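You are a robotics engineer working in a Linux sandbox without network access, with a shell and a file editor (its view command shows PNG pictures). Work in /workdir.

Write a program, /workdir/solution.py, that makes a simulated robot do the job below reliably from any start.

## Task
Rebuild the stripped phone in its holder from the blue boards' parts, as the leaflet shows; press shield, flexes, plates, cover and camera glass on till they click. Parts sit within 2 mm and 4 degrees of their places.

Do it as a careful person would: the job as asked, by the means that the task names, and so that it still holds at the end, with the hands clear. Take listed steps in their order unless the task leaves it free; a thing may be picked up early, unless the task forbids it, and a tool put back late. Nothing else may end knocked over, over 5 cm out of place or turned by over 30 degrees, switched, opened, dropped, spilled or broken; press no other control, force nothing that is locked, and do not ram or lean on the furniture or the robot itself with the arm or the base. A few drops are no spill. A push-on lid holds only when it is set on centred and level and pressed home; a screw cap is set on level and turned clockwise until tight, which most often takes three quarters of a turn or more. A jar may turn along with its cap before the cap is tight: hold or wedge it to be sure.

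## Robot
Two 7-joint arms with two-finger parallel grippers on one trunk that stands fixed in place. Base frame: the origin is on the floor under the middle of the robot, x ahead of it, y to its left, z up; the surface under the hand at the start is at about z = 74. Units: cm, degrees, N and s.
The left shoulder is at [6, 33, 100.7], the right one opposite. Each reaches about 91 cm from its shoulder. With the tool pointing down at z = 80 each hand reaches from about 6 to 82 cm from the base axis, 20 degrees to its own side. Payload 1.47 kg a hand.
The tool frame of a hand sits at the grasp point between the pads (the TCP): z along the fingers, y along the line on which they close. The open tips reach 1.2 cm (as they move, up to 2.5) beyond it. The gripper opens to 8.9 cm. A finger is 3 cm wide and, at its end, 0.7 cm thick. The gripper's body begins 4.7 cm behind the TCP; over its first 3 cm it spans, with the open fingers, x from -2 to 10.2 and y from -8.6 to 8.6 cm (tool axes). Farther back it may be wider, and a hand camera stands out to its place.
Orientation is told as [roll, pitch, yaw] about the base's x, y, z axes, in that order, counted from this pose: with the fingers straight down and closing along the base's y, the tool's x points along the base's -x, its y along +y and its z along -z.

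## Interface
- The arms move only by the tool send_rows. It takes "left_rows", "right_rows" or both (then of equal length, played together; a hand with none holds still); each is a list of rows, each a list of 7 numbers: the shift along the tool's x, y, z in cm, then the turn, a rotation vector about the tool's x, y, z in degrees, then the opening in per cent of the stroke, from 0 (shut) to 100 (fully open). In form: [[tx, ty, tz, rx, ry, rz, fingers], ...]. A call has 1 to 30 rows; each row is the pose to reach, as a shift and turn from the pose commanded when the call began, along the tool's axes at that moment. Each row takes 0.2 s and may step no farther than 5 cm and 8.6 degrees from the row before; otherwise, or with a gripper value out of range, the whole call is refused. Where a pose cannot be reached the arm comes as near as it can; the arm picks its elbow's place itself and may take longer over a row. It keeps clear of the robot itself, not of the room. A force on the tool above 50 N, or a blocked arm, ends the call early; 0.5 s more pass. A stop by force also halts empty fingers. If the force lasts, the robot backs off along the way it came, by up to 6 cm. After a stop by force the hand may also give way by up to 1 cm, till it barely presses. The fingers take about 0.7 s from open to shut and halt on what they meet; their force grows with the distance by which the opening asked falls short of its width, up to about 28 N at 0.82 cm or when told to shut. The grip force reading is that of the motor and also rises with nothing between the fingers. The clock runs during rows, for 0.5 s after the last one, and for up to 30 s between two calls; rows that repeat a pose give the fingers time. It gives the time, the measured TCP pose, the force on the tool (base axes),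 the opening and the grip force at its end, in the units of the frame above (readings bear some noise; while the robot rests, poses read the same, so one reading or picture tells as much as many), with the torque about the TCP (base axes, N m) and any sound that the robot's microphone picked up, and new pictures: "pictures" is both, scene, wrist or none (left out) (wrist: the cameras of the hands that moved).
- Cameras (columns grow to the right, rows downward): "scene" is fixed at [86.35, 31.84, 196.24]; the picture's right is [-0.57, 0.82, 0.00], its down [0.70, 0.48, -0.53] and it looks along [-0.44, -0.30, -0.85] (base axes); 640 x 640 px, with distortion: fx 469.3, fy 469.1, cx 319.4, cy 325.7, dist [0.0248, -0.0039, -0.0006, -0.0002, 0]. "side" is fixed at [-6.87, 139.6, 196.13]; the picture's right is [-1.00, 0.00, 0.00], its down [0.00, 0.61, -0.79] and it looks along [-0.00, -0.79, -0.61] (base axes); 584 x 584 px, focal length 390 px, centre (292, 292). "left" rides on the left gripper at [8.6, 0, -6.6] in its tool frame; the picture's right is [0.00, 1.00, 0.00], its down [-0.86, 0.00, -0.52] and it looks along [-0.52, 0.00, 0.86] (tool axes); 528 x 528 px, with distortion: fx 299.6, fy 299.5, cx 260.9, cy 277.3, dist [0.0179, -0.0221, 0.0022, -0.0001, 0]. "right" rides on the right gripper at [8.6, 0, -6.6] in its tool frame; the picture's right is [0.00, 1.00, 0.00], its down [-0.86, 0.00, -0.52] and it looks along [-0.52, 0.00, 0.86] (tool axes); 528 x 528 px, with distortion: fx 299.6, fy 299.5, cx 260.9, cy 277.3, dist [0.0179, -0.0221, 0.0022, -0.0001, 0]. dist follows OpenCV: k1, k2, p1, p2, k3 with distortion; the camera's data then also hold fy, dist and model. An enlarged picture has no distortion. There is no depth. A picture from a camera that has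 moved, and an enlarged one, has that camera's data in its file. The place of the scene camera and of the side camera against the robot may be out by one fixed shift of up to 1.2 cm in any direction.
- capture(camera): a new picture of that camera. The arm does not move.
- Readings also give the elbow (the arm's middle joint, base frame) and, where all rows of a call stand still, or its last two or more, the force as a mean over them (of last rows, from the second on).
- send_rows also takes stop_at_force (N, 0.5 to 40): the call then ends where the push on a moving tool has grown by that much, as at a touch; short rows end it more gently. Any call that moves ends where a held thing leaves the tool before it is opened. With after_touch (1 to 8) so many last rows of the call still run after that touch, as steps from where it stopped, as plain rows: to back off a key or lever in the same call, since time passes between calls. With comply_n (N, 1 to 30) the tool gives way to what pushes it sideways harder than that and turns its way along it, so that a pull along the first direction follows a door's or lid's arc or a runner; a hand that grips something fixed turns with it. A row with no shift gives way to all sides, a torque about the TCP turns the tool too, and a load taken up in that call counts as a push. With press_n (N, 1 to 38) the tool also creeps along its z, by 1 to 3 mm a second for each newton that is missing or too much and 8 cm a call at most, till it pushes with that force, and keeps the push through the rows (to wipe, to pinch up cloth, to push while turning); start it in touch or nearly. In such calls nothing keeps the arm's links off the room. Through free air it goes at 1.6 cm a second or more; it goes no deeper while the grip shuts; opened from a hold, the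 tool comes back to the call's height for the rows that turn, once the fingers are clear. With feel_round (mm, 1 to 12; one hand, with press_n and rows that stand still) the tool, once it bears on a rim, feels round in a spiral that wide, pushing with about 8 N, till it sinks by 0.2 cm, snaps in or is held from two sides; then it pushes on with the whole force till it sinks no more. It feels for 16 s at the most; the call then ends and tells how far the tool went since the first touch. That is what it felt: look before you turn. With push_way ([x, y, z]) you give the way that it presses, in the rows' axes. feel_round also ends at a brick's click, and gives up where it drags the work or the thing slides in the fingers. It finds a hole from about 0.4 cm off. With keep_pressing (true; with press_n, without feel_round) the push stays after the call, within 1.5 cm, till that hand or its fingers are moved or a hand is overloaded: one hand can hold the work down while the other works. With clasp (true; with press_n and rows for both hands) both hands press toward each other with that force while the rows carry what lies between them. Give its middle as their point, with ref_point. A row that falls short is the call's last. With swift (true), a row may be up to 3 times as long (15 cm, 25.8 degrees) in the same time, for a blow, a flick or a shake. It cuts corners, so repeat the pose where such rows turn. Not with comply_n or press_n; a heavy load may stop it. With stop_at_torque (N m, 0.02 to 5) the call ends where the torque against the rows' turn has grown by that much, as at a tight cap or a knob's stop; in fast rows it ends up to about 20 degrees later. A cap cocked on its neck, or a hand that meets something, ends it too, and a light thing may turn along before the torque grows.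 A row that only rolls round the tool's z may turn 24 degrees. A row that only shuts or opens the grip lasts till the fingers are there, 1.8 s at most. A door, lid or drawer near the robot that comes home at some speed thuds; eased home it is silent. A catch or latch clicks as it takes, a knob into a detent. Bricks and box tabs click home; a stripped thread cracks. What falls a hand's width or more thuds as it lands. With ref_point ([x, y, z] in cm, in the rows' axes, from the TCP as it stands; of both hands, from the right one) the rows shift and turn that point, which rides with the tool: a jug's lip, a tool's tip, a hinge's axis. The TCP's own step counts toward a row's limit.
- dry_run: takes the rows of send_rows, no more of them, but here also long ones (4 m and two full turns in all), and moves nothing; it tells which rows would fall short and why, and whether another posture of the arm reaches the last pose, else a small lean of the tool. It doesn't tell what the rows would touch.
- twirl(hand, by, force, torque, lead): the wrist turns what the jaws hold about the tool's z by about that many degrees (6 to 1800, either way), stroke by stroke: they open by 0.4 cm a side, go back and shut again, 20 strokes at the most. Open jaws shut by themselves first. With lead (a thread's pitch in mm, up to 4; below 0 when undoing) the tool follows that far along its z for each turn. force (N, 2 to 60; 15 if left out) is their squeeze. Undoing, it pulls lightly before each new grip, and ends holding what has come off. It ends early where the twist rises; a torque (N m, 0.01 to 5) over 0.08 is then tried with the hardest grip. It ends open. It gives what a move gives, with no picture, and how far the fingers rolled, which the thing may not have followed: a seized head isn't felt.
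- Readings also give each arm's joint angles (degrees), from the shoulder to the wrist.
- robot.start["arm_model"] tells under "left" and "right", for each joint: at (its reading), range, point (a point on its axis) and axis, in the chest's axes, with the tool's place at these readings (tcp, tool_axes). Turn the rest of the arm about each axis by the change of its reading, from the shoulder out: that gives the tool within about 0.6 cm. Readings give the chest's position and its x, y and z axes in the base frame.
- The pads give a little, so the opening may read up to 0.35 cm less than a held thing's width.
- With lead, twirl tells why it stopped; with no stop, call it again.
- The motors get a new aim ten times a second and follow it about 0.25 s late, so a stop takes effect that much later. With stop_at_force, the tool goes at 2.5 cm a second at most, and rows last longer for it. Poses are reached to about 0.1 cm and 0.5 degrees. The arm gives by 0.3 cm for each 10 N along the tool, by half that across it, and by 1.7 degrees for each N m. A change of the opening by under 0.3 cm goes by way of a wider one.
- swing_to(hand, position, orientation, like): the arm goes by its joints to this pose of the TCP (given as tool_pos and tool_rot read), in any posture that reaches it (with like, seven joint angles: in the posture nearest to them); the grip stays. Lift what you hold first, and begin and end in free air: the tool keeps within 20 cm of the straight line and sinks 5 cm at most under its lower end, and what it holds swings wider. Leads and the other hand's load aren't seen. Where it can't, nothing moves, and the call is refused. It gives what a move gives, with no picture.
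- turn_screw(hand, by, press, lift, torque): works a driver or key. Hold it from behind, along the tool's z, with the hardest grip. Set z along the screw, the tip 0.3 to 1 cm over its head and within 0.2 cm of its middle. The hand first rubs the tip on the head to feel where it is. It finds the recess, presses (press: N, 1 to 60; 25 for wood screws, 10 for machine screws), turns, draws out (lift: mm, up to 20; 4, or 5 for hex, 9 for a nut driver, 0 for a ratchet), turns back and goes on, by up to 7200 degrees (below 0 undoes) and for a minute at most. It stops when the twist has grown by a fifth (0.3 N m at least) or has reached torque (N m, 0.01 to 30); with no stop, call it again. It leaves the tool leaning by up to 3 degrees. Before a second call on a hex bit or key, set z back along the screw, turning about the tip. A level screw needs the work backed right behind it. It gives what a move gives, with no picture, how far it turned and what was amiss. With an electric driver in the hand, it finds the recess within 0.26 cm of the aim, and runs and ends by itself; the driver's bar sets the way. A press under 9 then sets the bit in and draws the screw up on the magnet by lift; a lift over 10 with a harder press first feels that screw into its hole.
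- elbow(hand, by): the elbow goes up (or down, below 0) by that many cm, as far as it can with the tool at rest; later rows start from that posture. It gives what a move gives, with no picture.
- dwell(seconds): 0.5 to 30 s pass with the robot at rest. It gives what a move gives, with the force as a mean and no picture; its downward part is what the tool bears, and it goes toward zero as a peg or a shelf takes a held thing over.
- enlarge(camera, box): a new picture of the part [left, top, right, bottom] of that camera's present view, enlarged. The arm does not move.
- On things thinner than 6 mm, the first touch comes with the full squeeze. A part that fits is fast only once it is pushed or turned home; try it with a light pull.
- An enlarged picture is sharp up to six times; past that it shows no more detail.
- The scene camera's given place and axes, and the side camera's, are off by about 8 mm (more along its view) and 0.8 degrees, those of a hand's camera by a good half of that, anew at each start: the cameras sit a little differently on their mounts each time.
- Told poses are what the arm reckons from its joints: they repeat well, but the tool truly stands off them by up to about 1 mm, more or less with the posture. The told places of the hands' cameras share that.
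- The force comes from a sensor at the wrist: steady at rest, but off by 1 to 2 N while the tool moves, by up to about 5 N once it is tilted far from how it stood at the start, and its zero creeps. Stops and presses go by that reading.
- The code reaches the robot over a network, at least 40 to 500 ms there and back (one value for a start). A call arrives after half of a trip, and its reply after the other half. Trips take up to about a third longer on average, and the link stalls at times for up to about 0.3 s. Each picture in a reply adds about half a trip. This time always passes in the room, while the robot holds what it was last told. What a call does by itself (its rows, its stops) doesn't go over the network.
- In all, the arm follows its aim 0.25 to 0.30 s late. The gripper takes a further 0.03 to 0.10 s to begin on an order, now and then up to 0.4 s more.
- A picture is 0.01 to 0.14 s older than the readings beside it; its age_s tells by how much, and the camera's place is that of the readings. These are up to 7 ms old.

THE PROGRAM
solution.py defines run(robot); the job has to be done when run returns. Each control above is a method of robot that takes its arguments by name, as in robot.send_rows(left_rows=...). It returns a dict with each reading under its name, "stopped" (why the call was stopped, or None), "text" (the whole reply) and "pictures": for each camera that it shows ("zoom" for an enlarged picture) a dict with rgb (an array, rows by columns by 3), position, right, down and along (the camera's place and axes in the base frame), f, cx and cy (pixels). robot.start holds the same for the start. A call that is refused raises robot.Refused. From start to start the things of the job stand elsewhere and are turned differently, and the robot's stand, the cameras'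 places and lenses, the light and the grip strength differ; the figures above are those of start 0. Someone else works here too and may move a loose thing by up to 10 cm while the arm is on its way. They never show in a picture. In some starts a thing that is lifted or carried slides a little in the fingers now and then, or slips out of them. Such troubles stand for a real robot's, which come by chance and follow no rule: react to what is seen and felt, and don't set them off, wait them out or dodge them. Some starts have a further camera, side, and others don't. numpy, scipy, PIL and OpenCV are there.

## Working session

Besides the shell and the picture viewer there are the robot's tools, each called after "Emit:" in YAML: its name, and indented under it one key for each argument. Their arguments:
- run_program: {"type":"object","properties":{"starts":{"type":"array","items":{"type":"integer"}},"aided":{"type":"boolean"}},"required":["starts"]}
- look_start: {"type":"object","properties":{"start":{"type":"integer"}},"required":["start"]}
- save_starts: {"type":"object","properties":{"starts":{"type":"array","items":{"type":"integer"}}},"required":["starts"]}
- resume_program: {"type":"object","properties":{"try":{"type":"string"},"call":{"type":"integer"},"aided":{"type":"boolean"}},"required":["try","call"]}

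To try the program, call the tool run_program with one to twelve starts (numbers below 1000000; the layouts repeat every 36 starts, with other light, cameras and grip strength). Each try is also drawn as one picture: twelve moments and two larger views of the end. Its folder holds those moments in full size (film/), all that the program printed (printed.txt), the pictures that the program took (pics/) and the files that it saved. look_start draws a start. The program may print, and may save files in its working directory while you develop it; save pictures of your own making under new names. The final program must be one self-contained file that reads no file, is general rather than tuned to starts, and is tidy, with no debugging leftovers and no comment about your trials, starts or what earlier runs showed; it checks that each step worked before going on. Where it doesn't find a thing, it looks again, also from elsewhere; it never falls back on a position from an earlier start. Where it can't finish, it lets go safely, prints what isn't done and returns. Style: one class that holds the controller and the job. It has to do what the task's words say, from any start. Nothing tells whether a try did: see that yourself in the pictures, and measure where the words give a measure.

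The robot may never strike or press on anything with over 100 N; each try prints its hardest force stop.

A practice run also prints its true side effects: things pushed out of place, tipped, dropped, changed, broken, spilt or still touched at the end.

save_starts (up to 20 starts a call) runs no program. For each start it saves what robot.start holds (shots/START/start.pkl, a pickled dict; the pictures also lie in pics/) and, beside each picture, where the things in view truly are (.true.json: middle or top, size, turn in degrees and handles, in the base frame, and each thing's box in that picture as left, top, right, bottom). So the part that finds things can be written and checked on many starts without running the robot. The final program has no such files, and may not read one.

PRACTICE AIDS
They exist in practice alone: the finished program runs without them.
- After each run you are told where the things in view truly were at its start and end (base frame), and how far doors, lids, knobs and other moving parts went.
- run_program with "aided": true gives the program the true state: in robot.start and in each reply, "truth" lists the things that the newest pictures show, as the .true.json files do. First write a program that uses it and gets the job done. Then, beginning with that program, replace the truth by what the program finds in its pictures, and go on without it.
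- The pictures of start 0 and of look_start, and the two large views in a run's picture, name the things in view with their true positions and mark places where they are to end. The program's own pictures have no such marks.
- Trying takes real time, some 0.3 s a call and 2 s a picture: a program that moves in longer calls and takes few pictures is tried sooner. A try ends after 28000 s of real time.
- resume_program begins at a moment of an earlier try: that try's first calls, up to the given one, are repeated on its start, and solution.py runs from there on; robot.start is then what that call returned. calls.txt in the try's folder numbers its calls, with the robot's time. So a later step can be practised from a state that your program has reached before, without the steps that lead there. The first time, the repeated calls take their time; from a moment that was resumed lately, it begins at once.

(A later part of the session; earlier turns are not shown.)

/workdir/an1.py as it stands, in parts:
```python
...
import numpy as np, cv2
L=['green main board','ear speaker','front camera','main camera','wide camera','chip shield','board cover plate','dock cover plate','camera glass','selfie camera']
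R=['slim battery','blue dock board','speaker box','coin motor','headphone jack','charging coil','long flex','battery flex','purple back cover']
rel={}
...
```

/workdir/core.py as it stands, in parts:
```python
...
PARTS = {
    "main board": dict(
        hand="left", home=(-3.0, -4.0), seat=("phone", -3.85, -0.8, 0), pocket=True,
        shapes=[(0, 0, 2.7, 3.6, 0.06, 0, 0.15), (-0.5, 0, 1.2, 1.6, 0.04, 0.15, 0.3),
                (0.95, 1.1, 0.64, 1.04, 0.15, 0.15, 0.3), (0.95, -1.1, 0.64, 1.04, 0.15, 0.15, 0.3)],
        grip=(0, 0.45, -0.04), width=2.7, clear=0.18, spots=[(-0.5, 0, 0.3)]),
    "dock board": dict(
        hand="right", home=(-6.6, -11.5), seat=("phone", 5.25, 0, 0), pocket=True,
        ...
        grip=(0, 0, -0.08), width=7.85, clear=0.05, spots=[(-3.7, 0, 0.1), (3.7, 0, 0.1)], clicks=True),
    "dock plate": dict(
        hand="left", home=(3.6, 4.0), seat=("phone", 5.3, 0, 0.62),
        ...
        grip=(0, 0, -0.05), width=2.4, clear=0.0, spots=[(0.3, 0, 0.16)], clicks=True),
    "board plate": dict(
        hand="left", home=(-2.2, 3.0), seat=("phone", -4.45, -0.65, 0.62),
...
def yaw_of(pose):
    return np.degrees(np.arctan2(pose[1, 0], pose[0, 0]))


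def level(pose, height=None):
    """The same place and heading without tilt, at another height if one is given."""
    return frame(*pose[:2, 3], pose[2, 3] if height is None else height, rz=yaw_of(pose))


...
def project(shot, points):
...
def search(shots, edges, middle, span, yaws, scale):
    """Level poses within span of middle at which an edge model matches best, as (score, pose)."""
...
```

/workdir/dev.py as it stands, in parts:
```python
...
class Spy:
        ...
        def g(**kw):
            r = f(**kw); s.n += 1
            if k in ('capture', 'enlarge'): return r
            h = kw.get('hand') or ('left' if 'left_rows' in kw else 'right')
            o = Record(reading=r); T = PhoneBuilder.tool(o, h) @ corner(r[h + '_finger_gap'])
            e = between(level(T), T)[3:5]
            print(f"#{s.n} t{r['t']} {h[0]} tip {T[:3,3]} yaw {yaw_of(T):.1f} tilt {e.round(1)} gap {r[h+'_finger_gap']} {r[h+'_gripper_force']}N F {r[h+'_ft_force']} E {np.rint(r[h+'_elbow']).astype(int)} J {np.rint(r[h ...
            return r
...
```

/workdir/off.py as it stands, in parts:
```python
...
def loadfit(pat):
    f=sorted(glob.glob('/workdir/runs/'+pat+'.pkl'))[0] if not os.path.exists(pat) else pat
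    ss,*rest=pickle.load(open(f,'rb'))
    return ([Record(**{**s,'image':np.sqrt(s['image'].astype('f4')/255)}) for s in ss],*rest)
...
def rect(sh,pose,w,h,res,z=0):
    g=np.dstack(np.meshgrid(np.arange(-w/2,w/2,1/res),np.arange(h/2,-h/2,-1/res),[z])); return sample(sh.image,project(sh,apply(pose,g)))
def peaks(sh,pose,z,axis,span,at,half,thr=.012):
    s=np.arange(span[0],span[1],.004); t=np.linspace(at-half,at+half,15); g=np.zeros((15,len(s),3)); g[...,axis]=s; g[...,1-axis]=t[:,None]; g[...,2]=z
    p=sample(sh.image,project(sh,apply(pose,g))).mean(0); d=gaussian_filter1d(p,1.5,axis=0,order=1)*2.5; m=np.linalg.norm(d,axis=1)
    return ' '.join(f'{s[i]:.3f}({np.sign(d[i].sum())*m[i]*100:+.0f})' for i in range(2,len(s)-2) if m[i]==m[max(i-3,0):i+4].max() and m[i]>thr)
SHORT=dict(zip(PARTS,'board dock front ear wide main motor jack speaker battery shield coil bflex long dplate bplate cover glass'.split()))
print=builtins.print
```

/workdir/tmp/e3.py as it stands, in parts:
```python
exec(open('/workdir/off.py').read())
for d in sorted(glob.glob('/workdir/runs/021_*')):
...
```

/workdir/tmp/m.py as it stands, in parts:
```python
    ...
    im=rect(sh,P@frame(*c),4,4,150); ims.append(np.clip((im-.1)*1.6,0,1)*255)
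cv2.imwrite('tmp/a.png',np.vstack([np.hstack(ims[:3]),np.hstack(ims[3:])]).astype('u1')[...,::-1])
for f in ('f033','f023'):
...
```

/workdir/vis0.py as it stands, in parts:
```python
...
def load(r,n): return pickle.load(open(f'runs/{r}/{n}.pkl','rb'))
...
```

```bash
cd /workdir; cat > drops.py <<'E'
exec(open('/workdir/off.py').read())
def loaddrop(f):
    d=pickle.load(open(f,'rb')); un=lambda s:Record(**{**s,'image':np.sqrt(s['image'].astype('f4')/255)})
    d['shots']=[un(s) for s in d['shots']]; d['ref']=un(d['ref']); d['tag']=f.split('_start')[1].split('/')[0]+' '+SHORT[d['name']]
    key={'main board':'main board','dock board':'dock board','battery':'slim battery','dock plate':'dock cover','board plate':'board cover'}.get(d['name'],d['name'])
    d['true']=next((t for t in d['truth'] if key in t['name']),None) if isinstance(d['truth'],list) else None
    return d
FILES=[f for n in PARTS for f in sorted(glob.glob('/workdir/runs/022_*/drop_'+n.replace(' ','_')+'.pkl'))]
E
python3 - <<'E'
import pickle
d=pickle.load(open('/workdir/runs/022_start14/drop_battery_flex.pkl','rb')); t=d['truth']; print(type(t), str(t)[:1200])
E
```

```text
<class 'list'> [{'name': 'green main board', 'centre': [67.3, 19.9, 74.3], 'size': [2.7, 3.6, 0.3], 'yaw': -96.0, 'tilt': 7, 'foot_top_z': [74.0, 74.7]}, {'name': 'blue dock board', 'centre': [59.2, -2.6, 74.2], 'size': [2.3, 1.6, 0.5], 'yaw': -98.0, 'tilt': 0, 'foot_top_z': [74.0, 74.5]}, {'name': 'ear speaker', 'centre': [59.8, 30.2, 74.7], 'size': [0.9, 1.5, 0.5], 'yaw': -93.0, 'tilt': 0, 'foot_top_z': [74.5, 75.0]}, {'name': 'wide camera', 'centre': [61.7, 23.9, 75.7], 'size': [1.1, 1.1, 0.8], 'yaw': -92.0, 'tilt': 0, 'foot_top_z': [75.3, 76.1]}, {'name': 'speaker box', 'centre': [52.6, -13.1, 75.1], 'size': [2.3, 1.3, 0.5], 'yaw':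 -97.0, 'tilt': 90, 'foot_top_z': [74.5, 75.8]}, {'name': 'coin motor', 'centre': [65.1, -4.1, 74.2], 'size': [1.0, 1.0, 0.4], 'yaw': -37.0, 'tilt': 180, 'foot_top_z': [74.0, 74.4]}, {'name': 'headphone jack', 'centre': [71.3, -2.6, 74.3], 'size': [1.1, 0.9, 0.5], 'yaw': -142.0, 'tilt': 0, 'foot_top_z': [74.0, 74.5]}, {'name': 'slim battery', 'centre': [63.4, 0.4, 75.0], 'size': [6.0, 4.6, 0.5], 'yaw': -75.0, 'tilt': 20, 'foot_top_z': [74.0, 76.0]}, {'name': 'charging coil', 'centre': [56.1, -20.3, 75.4], 'size': [3.4, 2.3, 0.1], 'yaw': -96.0, 'tilt': 0, 'foot_top_z
```

```bash
cd /workdir; cat > tmp/e4.py <<'E'
exec(open('/workdir/drops.py').read())
tiles=[]; line={}
for f in FILES:
    d=loaddrop(f); t=d['true']
    line.setdefault(d['name'],[]).append(('N' if d['kind']<.4 else 'p')+(f"{t['tilt']}/{np.hypot(*(np.array(t['centre'][:2])-d['last'][:2,3])):.1f}/{(t['yaw']-yaw_of(d['last'])+180)%360-180:.0f}" if t else '?'))
    c=np.array(t['centre']) if t else np.r_[d['last'][:2,3],74.7]
    s=d['shots'][0]; p=project(s,c[None])[0]; size=max(PARTS[d['name']]['shapes'][0][2:4]); r=(size*.6+1.4)*s.focal[0]/np.linalg.norm(s.camera[:3,3]-c)
    im=cv2.getRectSubPix((s.image**2*255).astype('u1'),(int(2*r),int(2*r)),tuple(p)); im=cv2.resize(im,(150,150),interpolation=cv2.INTER_AREA)[...,::-1].copy()
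    cv2.putText(im,d['tag']+(f" {t['tilt']}" if t else ''),(2,12),0,.42,(0,255,255),1); tiles.append(im)
for k,v in line.items(): print(k.ljust(15),'  '.join(v))
while len(tiles)%12: tiles.append(tiles[0]*0)
cv2.imwrite('tmp/a.png',np.vstack([np.hstack(tiles[i:i+12]) for i in range(0,len(tiles),12)]))
E
python3 tmp/e4.py
```

```text
main board      p7/7.6/-6  N35/0.2/-0  p22/9.2/-2  N34/0.3/0  p27/7.7/6  N26/0.2/-0
dock board      p0/8.9/-7  p0/7.0/-33  N173/1.1/4  p0/7.6/-4  p0/8.7/-11  N173/2.0/-16
front camera    N90/0.6/137  N0/2.4/159  p0/3.7/21  p90/6.9/80  p0/9.9/1  p0/8.7/4
ear speaker     p0/7.7/-1  p0/6.2/-44  p0/7.2/-10  p0/7.7/-3  p0/0.1/-0  N180/0.6/178
wide camera     p0/8.8/-1  p0/7.7/-6  p155/2.6/-157  N180/1.5/1  N90/4.2/92  N0/4.1/-25
main camera     p0/9.1/46  p0/10.1/-1  N180/2.0/-6  p143/11.5/-7  N134/1.2/-1  N0/0.0/-0
coin motor      p180/10.3/53  N180/0.8/118  p0/8.7/9  N90/0.8/120  N180/0.9/-179  N0/2.5/2
headphone jack  p0/5.2/-52  p0/8.3/-0  N0/0.9/20  p0/8.9/-1  p0/4.5/-6  N0/0.2/0
speaker box     N90/0.6/-2  p0/8.3/1  N180/1.7/-5  N0/0.1/0  N0/0.1/-1  N0/0.2/-0
battery         p20/9.3/15  p0/8.7/-1  N14/0.6/7  N21/0.2/1  p0/8.4/-9  p5/7.8/5
chip shield     p0/7.3/-2  p0/7.0/1  N180/1.8/-173  N34/0.2/-2
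charging coil   p0/8.9/-2  N0/0.1/2  N0/0.1/2  p0/8.2/5  p0/9.1/-7  N29/0.2/13
battery flex    N18/0.3/-14  N19/0.3/0  p10/8.9/15  N42/0.6/8  p18/9.4/-11  p6/9.9/-7
long flex       N180/1.0/-0  p4/7.7/-0  p4/7.8/12  p180/9.0/-1  p13/8.6/-10  p4/8.7/8
dock plate      p0/7.9/-3  N30/0.1/-3  N0/0.1/0  p3/7.4/4  N37/0.1/0  p3/5.6/1
board plate     N0/0.1/-1  N0/0.2/-0  p0/8.7/0  N20/0.1/-1  N22/0.2/0  p0/9.3/7
back cover      p6/8.8/-1  N?  p0/8.4/8  p8/9.0/-1  N15/0.2/-1  p6/8.8/9
camera glass    N39/0.2/8  p?  p0/8.0/0  p0/7.9/-1  p?  p180/6.5/2
```

View /workdir/tmp/a.png

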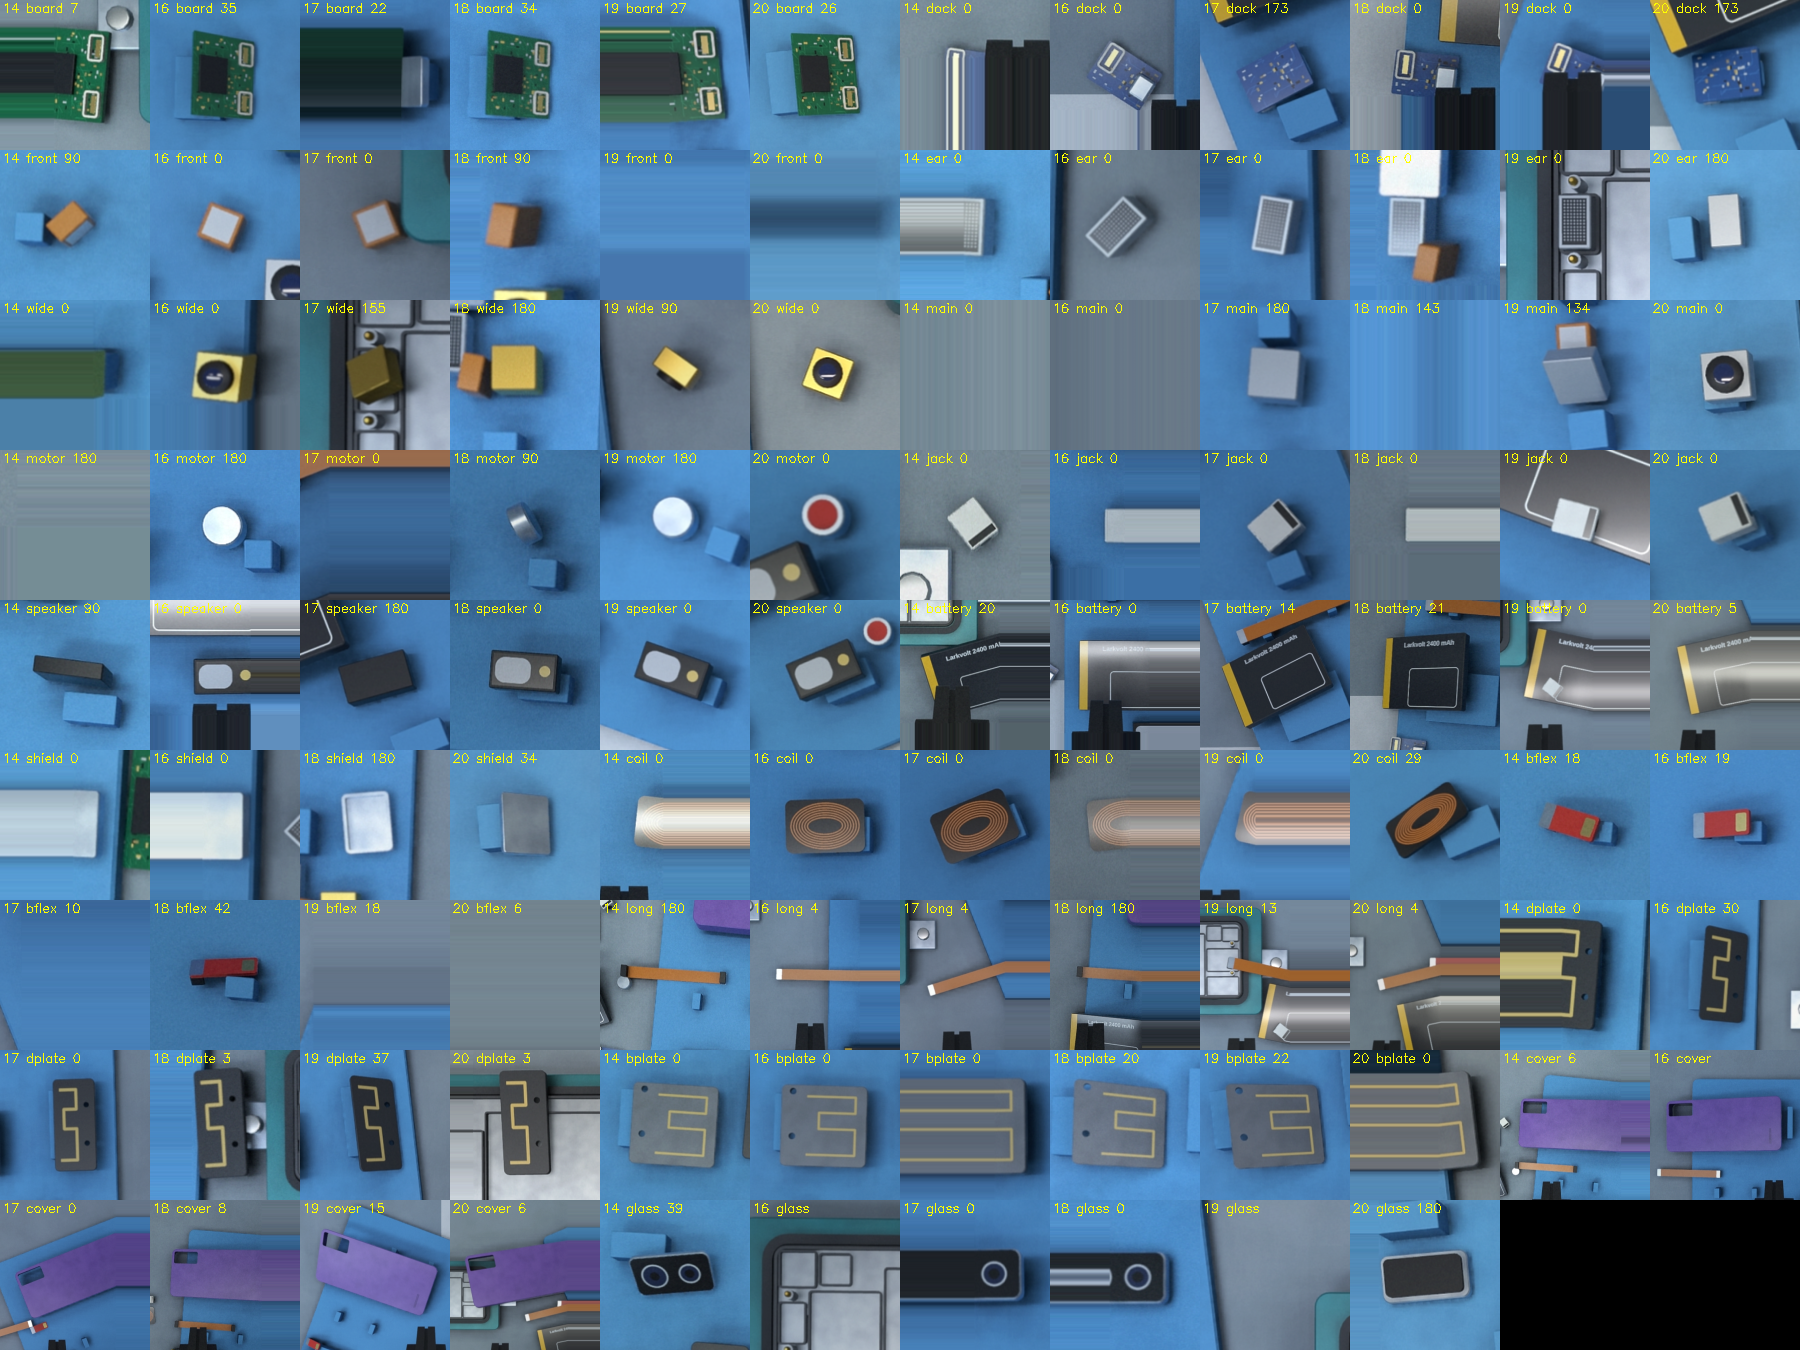

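```bash
cd /workdir; cat > tmp/e5.py <<'E'
import re,glob,sys,os
import numpy as np
T={}
for d in sorted(glob.glob('/workdir/runs/'+sys.argv[1]),key=lambda s:int(s.split('start')[1])):
    L=open(d+('/log.txt' if os.path.exists(d+'/log.txt') else '/printed.txt')).read().split('\n'); seen=set()
    for i,l in enumerate(L):
        if l.startswith('GRIP'):
            name=re.match(r'GRIP ([a-z ]+) ',l)[1]
            if name in seen: continue
            seen.add(name)
            f=lambda s:(re.search(r'gap (\S+) (\S+)N',s) or [0,'0','0'])[2]
            w=l.split('[')[1].strip(' ]').split()[2] if '[' in l else 'nan'
            v=re.search(r'd=\[ *\S+ +(\S+)',L[i+3]) if L[i+3].startswith('  fit') else None
            T.setdefault(name,[]).append(f"{float(w)*100:3.0f}:{float(f(L[i-2])):.0f},{float(f(L[i-1])):.0f},{float(f(L[i+1])):.0f}"+(f"v{float(v[1])*100:.0f}" if v else '***'))
print([d.split('start')[1] for d in sorted(glob.glob('/workdir/runs/'+sys.argv[1]),key=lambda s:int(s.split('start')[1]))])
for k,v in T.items(): print(k[:9].ljust(9),'|'.join(x.ljust(13) for x in v))
E
python3 tmp/e5.py '021_*'
```

```text
['1', '2', '4', '5', '6', '7', '8', '9', '10', '11', '12', '13']
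main boar  -5:8,8,8v-4 | -4:9,9,9v1  | -0:7,7,0*** | -2:7,7,8v-2 | -1:8,8,8v1  | -6:6,6,6v-1 | -3:6,5,5v-3 | -4:8,7,8v2  | -2:8,8,7v-1 |  3:10,10,10v0| -5:7,7,7v-0 | -4:8,8,8v0  
dock boar  -2:9,8,8v-0 | -2:9,8,8v-11| -0:8,8,8v0  | -3:8,7,8v-2 |  3:8,7,7v2  | -2:6,6,6v-3 | -6:6,6,6v1  | -2:6,6,6v-1 | -6:8,9,8v-2 | -8:11,11,11v0| -1:9,8,8v-1 | -5:6,6,6v1  
front cam  25:7,7,8v-0 | 18:9,8,9v3  | 26:7,7,7v0  | 23:7,6,6v1  | 14:8,8,7v2  | 26:6,6,6v1  | 26:6,6,6v5  | 23:6,7,7v2  | 21:8,8,8v-2 | 28:10,10,11v6| 19:7,7,7v0  | 27:7,7,8v0  
ear speak  26:7,7,7v-3 | 19:16,16,16v3| 20:8,7,8v-0 | 24:7,6,7v-5 | 17:7,8,7v7  | 20:6,7,7v4  | 20:6,6,6v4  | 25:7,7,6v-2 | 21:8,8,8v-0 | 21:11,11,10v-1| 25:8,8,7v2  | 25:7,7,7v-3 
wide came  18:8,7,7v-2 | 30:9,9,9v-1 | 26:7,8,7v-3 | 25:6,6,6v2  | 28:7,7,7v0  | 22:7,6,6v2  | 23:6,6,6v0  | 23:6,7,6v2  | 22:9,8,9v-1 | 22:14,13,14v0| 20:7,7,7v1  | 27:8,7,8v1  
main came  38:8,7,6v3  | 38:8,7,8v6  | 37:7,7,7v4  | 33:7,7,7v3  | 35:6,6,7v8  | 36:6,7,6v3  | 34:6,6,6v6  | 40:6,6,6v8  | 38:9,9,9v3  | 40:10,10,9v8| 34:7,7,8v8  | 36:7,7,8v4  
coin moto  10:17,17,17v-0|  3:14,14,13v3|  4:16,17,17v2|  7:16,15,16v-7|  7:17,16,16v1|  4:14,15,14v-0|  9:12,12,12v-3|  7:14,15,15v3|  3:17,17,17v-3|  4:17,18,17v-1| 10:17,17,16v-8|  9:17,17,18v-2
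headphone  27:8,8,7v-0 | 23:9,8,9v2  | 28:7,7,8v-0 | 25:6,6,6v1  | 24:8,7,7v3  | 26:7,6,6v-2 | 24:6,6,6v2  | 28:6,6,7v1  | 25:14,14,14v1| 28:11,11,10v-1| 30:7,7,7v1  | 21:7,7,8v1  
speaker b  17:7,7,7v-0 | 22:10,9,9v-2| 24:6,7,7v0  | 20:6,7,6v3  | 17:7,7,7v1  | 22:6,7,6v-0 | 24:6,6,6v4  | 18:7,7,6v1  | 18:8,8,9v0  | 23:10,10,11v5| 26:7,8,7v-0 | 18:8,8,7v1  
battery    15:8,8,8v3  | 24:9,8,9v5  | 14:7,7,7v3  | 16:6,6,6v2  | 14:7,7,7v2  | 16:6,6,6v-1 | 18:5,5,6v3  | 12:6,6,6v1  | 15:9,8,8v2  | 19:10,11,10v-7| 17:6,6,6v-0 | 13:6,6,7v3  
chip shie  -7:8,8,8v-2 |-11:8,8,8v1  | -8:8,8,8v0  | -5:8,8,8v1  |-10:8,8,8v2  | -5:6,6,6v2  | -8:6,6,6v1  | -4:7,6,6v1  | -8:8,8,8v1  | -7:10,10,10v2|-10:8,8,9v3  | -7:9,9,8v2  
charging   -4:8,8,7v3  | -4:9,9,8v1  |-11:8,8,8v-1 | -8:6,6,6v0  | -2:6,6,6v1  | -2:6,6,6v0  | -5:5,6,5v0  | -9:5,6,6v-1 | -9:8,8,8v2  |nan:7,0,0v3  |  1:6,6,6v0  | -2:6,6,6v3  
battery f  -6:6,6,6v-0 | -7:9,9,9v-2 | -4:7,6,6v0  | -2:5,6,5v2  | -3:6,6,5v-0 | -8:7,6,6v-3 | -9:6,6,6v4  |  1:4,3,0*** | -4:7,6,7v1  | -4:11,11,9v-2| -4:7,7,7v-2 | -6:7,6,7v1  
long flex -12:8,8,8v1  | -8:9,9,9v3  |-10:6,6,8v-0 |-11:7,7,7v2  | -5:5,4,0*** | -7:5,5,6v-4 |-10:6,6,6v1  | -9:8,8,8v2  | -6:9,8,8v1  | -2:4,3,3v0  | -8:8,8,7v0  
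dock plat  -7:7,7,6v1  | -3:8,8,8v-1 | -3:6,7,7v1  | -3:6,7,7v-4 | -0:6,6,6v0  | -7:5,5,6v0  | -9:8,8,7v-0 | -4:11,10,10v1| -3:6,6,7v1  | -4:6,7,7v0  
board pla  -4:8,8,7v-1 | -5:6,6,7v1  |-10:8,8,8v-1 | -1:6,5,5v-1 | -8:5,6,6v-0 | -4:5,4,4v-1 | -2:8,8,8v1  | -5:11,10,11v2| -3:7,6,7v-1 |-10:6,7,6v-2 
back cove  46:25,26,26v8| 49:20,21,21v2| 50:26,25,25v-2| 47:22,22,22v4| 46:21,21,21v1| 55:19,19,19v-0| 52:25,25,25v-0| 47:25,25,25v5| 55:25,25,26v-2| 47:25,25,26v-1
camera gl  11:8,8,8v-1 | 11:8,8,7v2  |  9:7,8,7v2  |  9:6,7,7v4  | 11:6,7,6v2  | 17:6,6,6v1  | 13:8,8,8v-0 |  9:11,11,10v2|  7:7,7,7v-1 |  8:8,7,7v1  
```

```bash
cd /workdir; cat > tmp/e6.py <<'E'
import re,glob,sys,os
T={}
D=sorted(glob.glob('/workdir/runs/'+sys.argv[1]),key=lambda s:int(s.split('start')[1]))
for d in D:
    L=open(d+('/log.txt' if os.path.exists(d+'/log.txt') else '/printed.txt')).read().split('\n'); seen=set()
    for i,l in enumerate(L):
        if l.startswith('GRIP'):
            name=re.match(r'GRIP ([a-z ]+) ',l)[1]
            if name in seen: continue
            seen.add(name); g=lambda s:re.search(r'gap (\S+)',s)[1]
            T.setdefault(name,[]).append(g(L[i-2])+'/'+g(L[i-1])[-2:])
print([d.split('start')[1] for d in D])
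for k,v in T.items(): print(k[:9].ljust(9),' '.join(x.ljust(7) for x in v))
E
python3 tmp/e6.py '021_*'
```

```text
['1', '2', '4', '5', '6', '7', '8', '9', '10', '11', '12', '13']
main boar 2.69/69 2.69/69 2.68/68 2.67/67 2.69/69 2.69/69 2.68/68 2.69/69 2.69/69 2.67/67 2.69/69 2.69/69
dock boar 2.27/27 2.27/27 2.28/28 2.28/28 2.27/27 2.28/28 2.29/29 2.27/27 2.27/27 2.28/28 2.28/28 2.28/28
front cam 0.92/92 0.87/87 0.91/91 0.87/87 0.88/88 0.92/92 0.92/92 0.91/91 0.87/87 0.92/92 0.92/92 0.92/92
ear speak 0.92/92 0.87/87 0.91/91 0.93/93 0.91/91 0.92/92 0.92/92 0.91/91 0.92/92 0.88/88 0.87/87 0.92/92
wide came 1.09/09 1.12/12 1.12/12 1.11/11 1.09/09 1.09/09 1.12/12 1.08/08 1.09/09 1.08/08 1.13/13 1.12/12
main came 1.32/29 1.32/32 1.31/31 1.32/32 1.28/28 1.33/33 1.32/32 1.29/29 1.32/32 1.27/27 1.31/31 1.33/33
coin moto 1.01/01 1.01/01 1.01/01 0.99/99 0.99/99 1.0/.0  0.99/99 1.01/01 1.01/01 0.99/99 0.99/99 0.99/99
headphone 1.09/09 1.09/09 1.12/12 1.08/08 1.09/09 1.09/09 1.08/08 1.12/12 1.09/09 1.08/08 1.13/13 1.09/09
speaker b 2.27/27 2.27/27 2.28/28 2.28/28 2.27/27 2.28/28 2.29/29 2.27/27 2.27/27 2.28/28 2.28/28 2.28/28
battery   5.99/99 5.99/99 6.0/.0  6.0/.0  6.0/.0  6.0/.0  6.01/01 5.98/98 5.99/99 6.01/01 6.0/.0  5.98/98
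chip shie 1.48/48 1.48/48 1.48/48 1.47/47 1.47/47 1.48/48 1.47/47 1.47/47 1.48/48 1.48/48 1.47/47 1.5/.5 
charging  3.39/39 3.39/39 3.4/.4  3.39/39 3.39/39 3.4/.4  3.41/41 3.39/39 3.39/39 3.28/.4 3.36/36 3.4/.4 
battery f 2.21/21 2.21/21 2.2/.2  2.19/19 2.16/16 2.19/19 2.2/.2  2.06/03 2.21/21 2.2/16  2.21/21 2.21/21
long flex 7.84/84 7.84/84 7.85/85 7.83/83 7.81/81 7.84/84 7.83/83 7.84/84 7.8/.8  7.75/73 7.85/85
dock plat 2.41/41 2.41/41 2.39/39 2.4/.4  2.4/.4  2.4/.4  2.41/41 2.39/39 2.39/39 2.41/41
board pla 4.09/09 4.09/09 4.08/08 4.08/08 4.08/08 4.07/07 4.09/09 4.07/07 4.07/07 4.08/08
back cove 0.31/31 0.31/31 0.32/32 0.33/33 0.32/32 0.33/33 0.31/31 0.32/32 0.32/32 0.31/31
camera gl 3.33/33 3.28/28 3.33/33 3.27/27 3.28/28 3.32/32 3.33/33 3.28/28 3.31/31 3.33/33
```

```bash
cd /workdir
cat > tmp/e7.py <<'E'
exec(open('/workdir/off.py').read())
ims=[]
for st in (2,4,8,11,12,13):
    fs=sorted(glob.glob(f'/workdir/runs/021_start{st}/f*camera_glass.pkl'))
    L=[loadfit(f) for f in fs]; L=[l for l in L if len(l[1])==len(L[0][1])]
    for l in (L[0],[x for x in L if x[4][2]>0 and x[4][2]<.05][0]):
        ss,edges,guess,reach,spread,blocks,pose,q=l
        pose=level(pose,guess[2,3])
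        print(st,round(q,2),round(pose[2,3],2),'u',peaks(ss[0],pose,.34,0,(-2,2),0,.06,.03),'\n      v',peaks(ss[0],pose,.34,1,(-1.2,1.2),0.05,.06,.03))
        ims.append((rect(ss[0],pose,4.4,2.8,90,.34)**1.5*255).astype('u1')[...,::-1])
cv2.imwrite('tmp/a.png',np.vstack([np.hstack(ims[i:i+4]) for i in range(0,12,4)]))
E
python3 tmp/e7.py
```

```text
2 0.8 75.23 u -1.616(+4) -1.564(-14) -1.480(+12) -0.404(-10) -0.268(+15) -0.176(-19) 0.256(+18) 0.348(-15) 0.516(+9) 1.552(-6) 1.632(-8) 
      v -0.848(-10) 0.804(+24) 0.892(-10)
2 0.74 76.31 u -1.812(+7) -1.632(+13) -0.388(-10) -0.280(+15) -0.180(-17) 0.248(+19) 0.348(-15) 0.544(+10) 1.636(-15) 
      v -0.916(-3) -0.888(+4) -0.848(-16) 0.788(+5) 0.836(+12) 1.048(-4) 1.108(-12) 1.160(+5)
4 0.77 75.31 u -1.648(+4) -1.616(+5) -1.540(+5) -0.292(-9) -0.260(+11) -0.188(-29) -0.048(+12) 1.460(-15) 1.596(+26) 1.652(-8) 
      v -0.888(+11) -0.864(-18) 0.828(+28) 0.896(-15)
4 0.72 76.49 u -1.792(+8) -1.612(+21) -0.404(-4) -0.272(+23) -0.188(-26) -0.096(+4) 0.200(+3) 0.264(+10) 0.336(-3) 1.620(-25) 
      v -0.896(-6) -0.868(+9) -0.840(-18) 0.040(-9) 0.840(+32) 0.912(-7) 1.040(-4) 1.100(-15)
8 0.75 75.36 u -1.640(+4) -1.604(+36) -0.752(-4) -0.524(-3) -0.444(-3) -0.264(+31) -0.192(-43) -0.160(+9) 1.168(-3) 1.336(-14) 1.472(-3) 1.604(+33) 1.656(-8) 
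      v -0.888(+30) -0.860(-17) 0.040(-8) 0.840(+35) 0.888(-19)
8 0.7 76.6 u -1.800(+12) -1.752(+4) -1.620(+30) -0.592(-4) -0.524(-5) -0.484(-5) -0.300(-4) -0.268(+34) -0.200(-26) -0.136(+4) 0.140(+3) 1.620(-33) 1.652(+5) 
      v -0.896(-16) -0.876(+37) -0.856(-27) 0.052(-12) 0.852(+39) 0.912(-4) 1.072(-9) 1.116(-24) 1.176(+13)
11 0.93 75.3 u -1.628(+4) -1.568(-23) -1.360(+3) -1.280(+17) -1.204(-14) -0.256(+15) -0.172(-18) 0.272(+22) 0.356(-16) 1.108(+13) 1.184(-13) 1.612(+18) 1.668(-8) 
      v -0.880(+8) -0.852(-7) 0.832(+23) 0.896(-10)
11 0.85 76.52 u -1.776(+7) -1.616(+12) -1.584(-8) -1.288(+7) -1.220(-6) -0.268(+12) -0.180(-23) 0.256(+29) 0.344(-21) 0.520(-8) 0.560(+7) 1.096(+8) 1.168(-8) 1.600(+8) 1.632(-14) 
      v -0.904(-5) -0.876(+7) -0.848(-4) -0.800(-3) -0.500(-3) -0.460(-6) -0.192(+3) 0.832(+29) 0.876(-5) 1.012(-4) 1.064(-8)
12 0.9 75.29 u -1.612(+7) -1.568(-19) -1.276(+12) -1.200(-10) -0.256(+15) -0.172(-18) 0.276(+16) 0.356(-12) 1.112(+7) 1.184(-8) 1.612(+11) 1.664(-6) 
      v -0.888(+4) -0.820(-10) 0.828(+25) 0.888(-9)
12 0.71 76.5 u -1.804(+8) -1.628(+16) -0.584(-8) -0.276(+18) -0.188(-24) 0.256(+22) 0.336(-7) 0.376(+4) 1.636(-17) 
      v -0.908(-7) -0.880(+12) -0.852(-4) -0.376(-7) 0.844(+25) 0.884(-6) 0.992(-5) 1.044(-9)
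13 0.86 75.3 u -1.616(+4) -1.564(-16) -1.516(+7) -1.268(+5) -1.200(-5) -0.256(+11) -0.176(-15) 0.272(+14) 0.348(-11) 1.096(+11) 1.172(-12) 1.596(+15) 1.648(-6) 
      v -0.892(+8) -0.848(-21) 0.820(+20) 0.888(-9)
13 0.65 76.42 u -1.984(-6) -1.744(+7) -1.632(+16) -0.308(-8) -0.264(+14) -0.176(-22) 0.260(+22) 0.352(-19) 0.528(-5) 0.596(+10) 1.644(-18) 
      v -0.916(-3) -0.884(+8) -0.848(-15) 0.836(+25) 0.888(-5) 1.028(-4) 1.080(-9)
```

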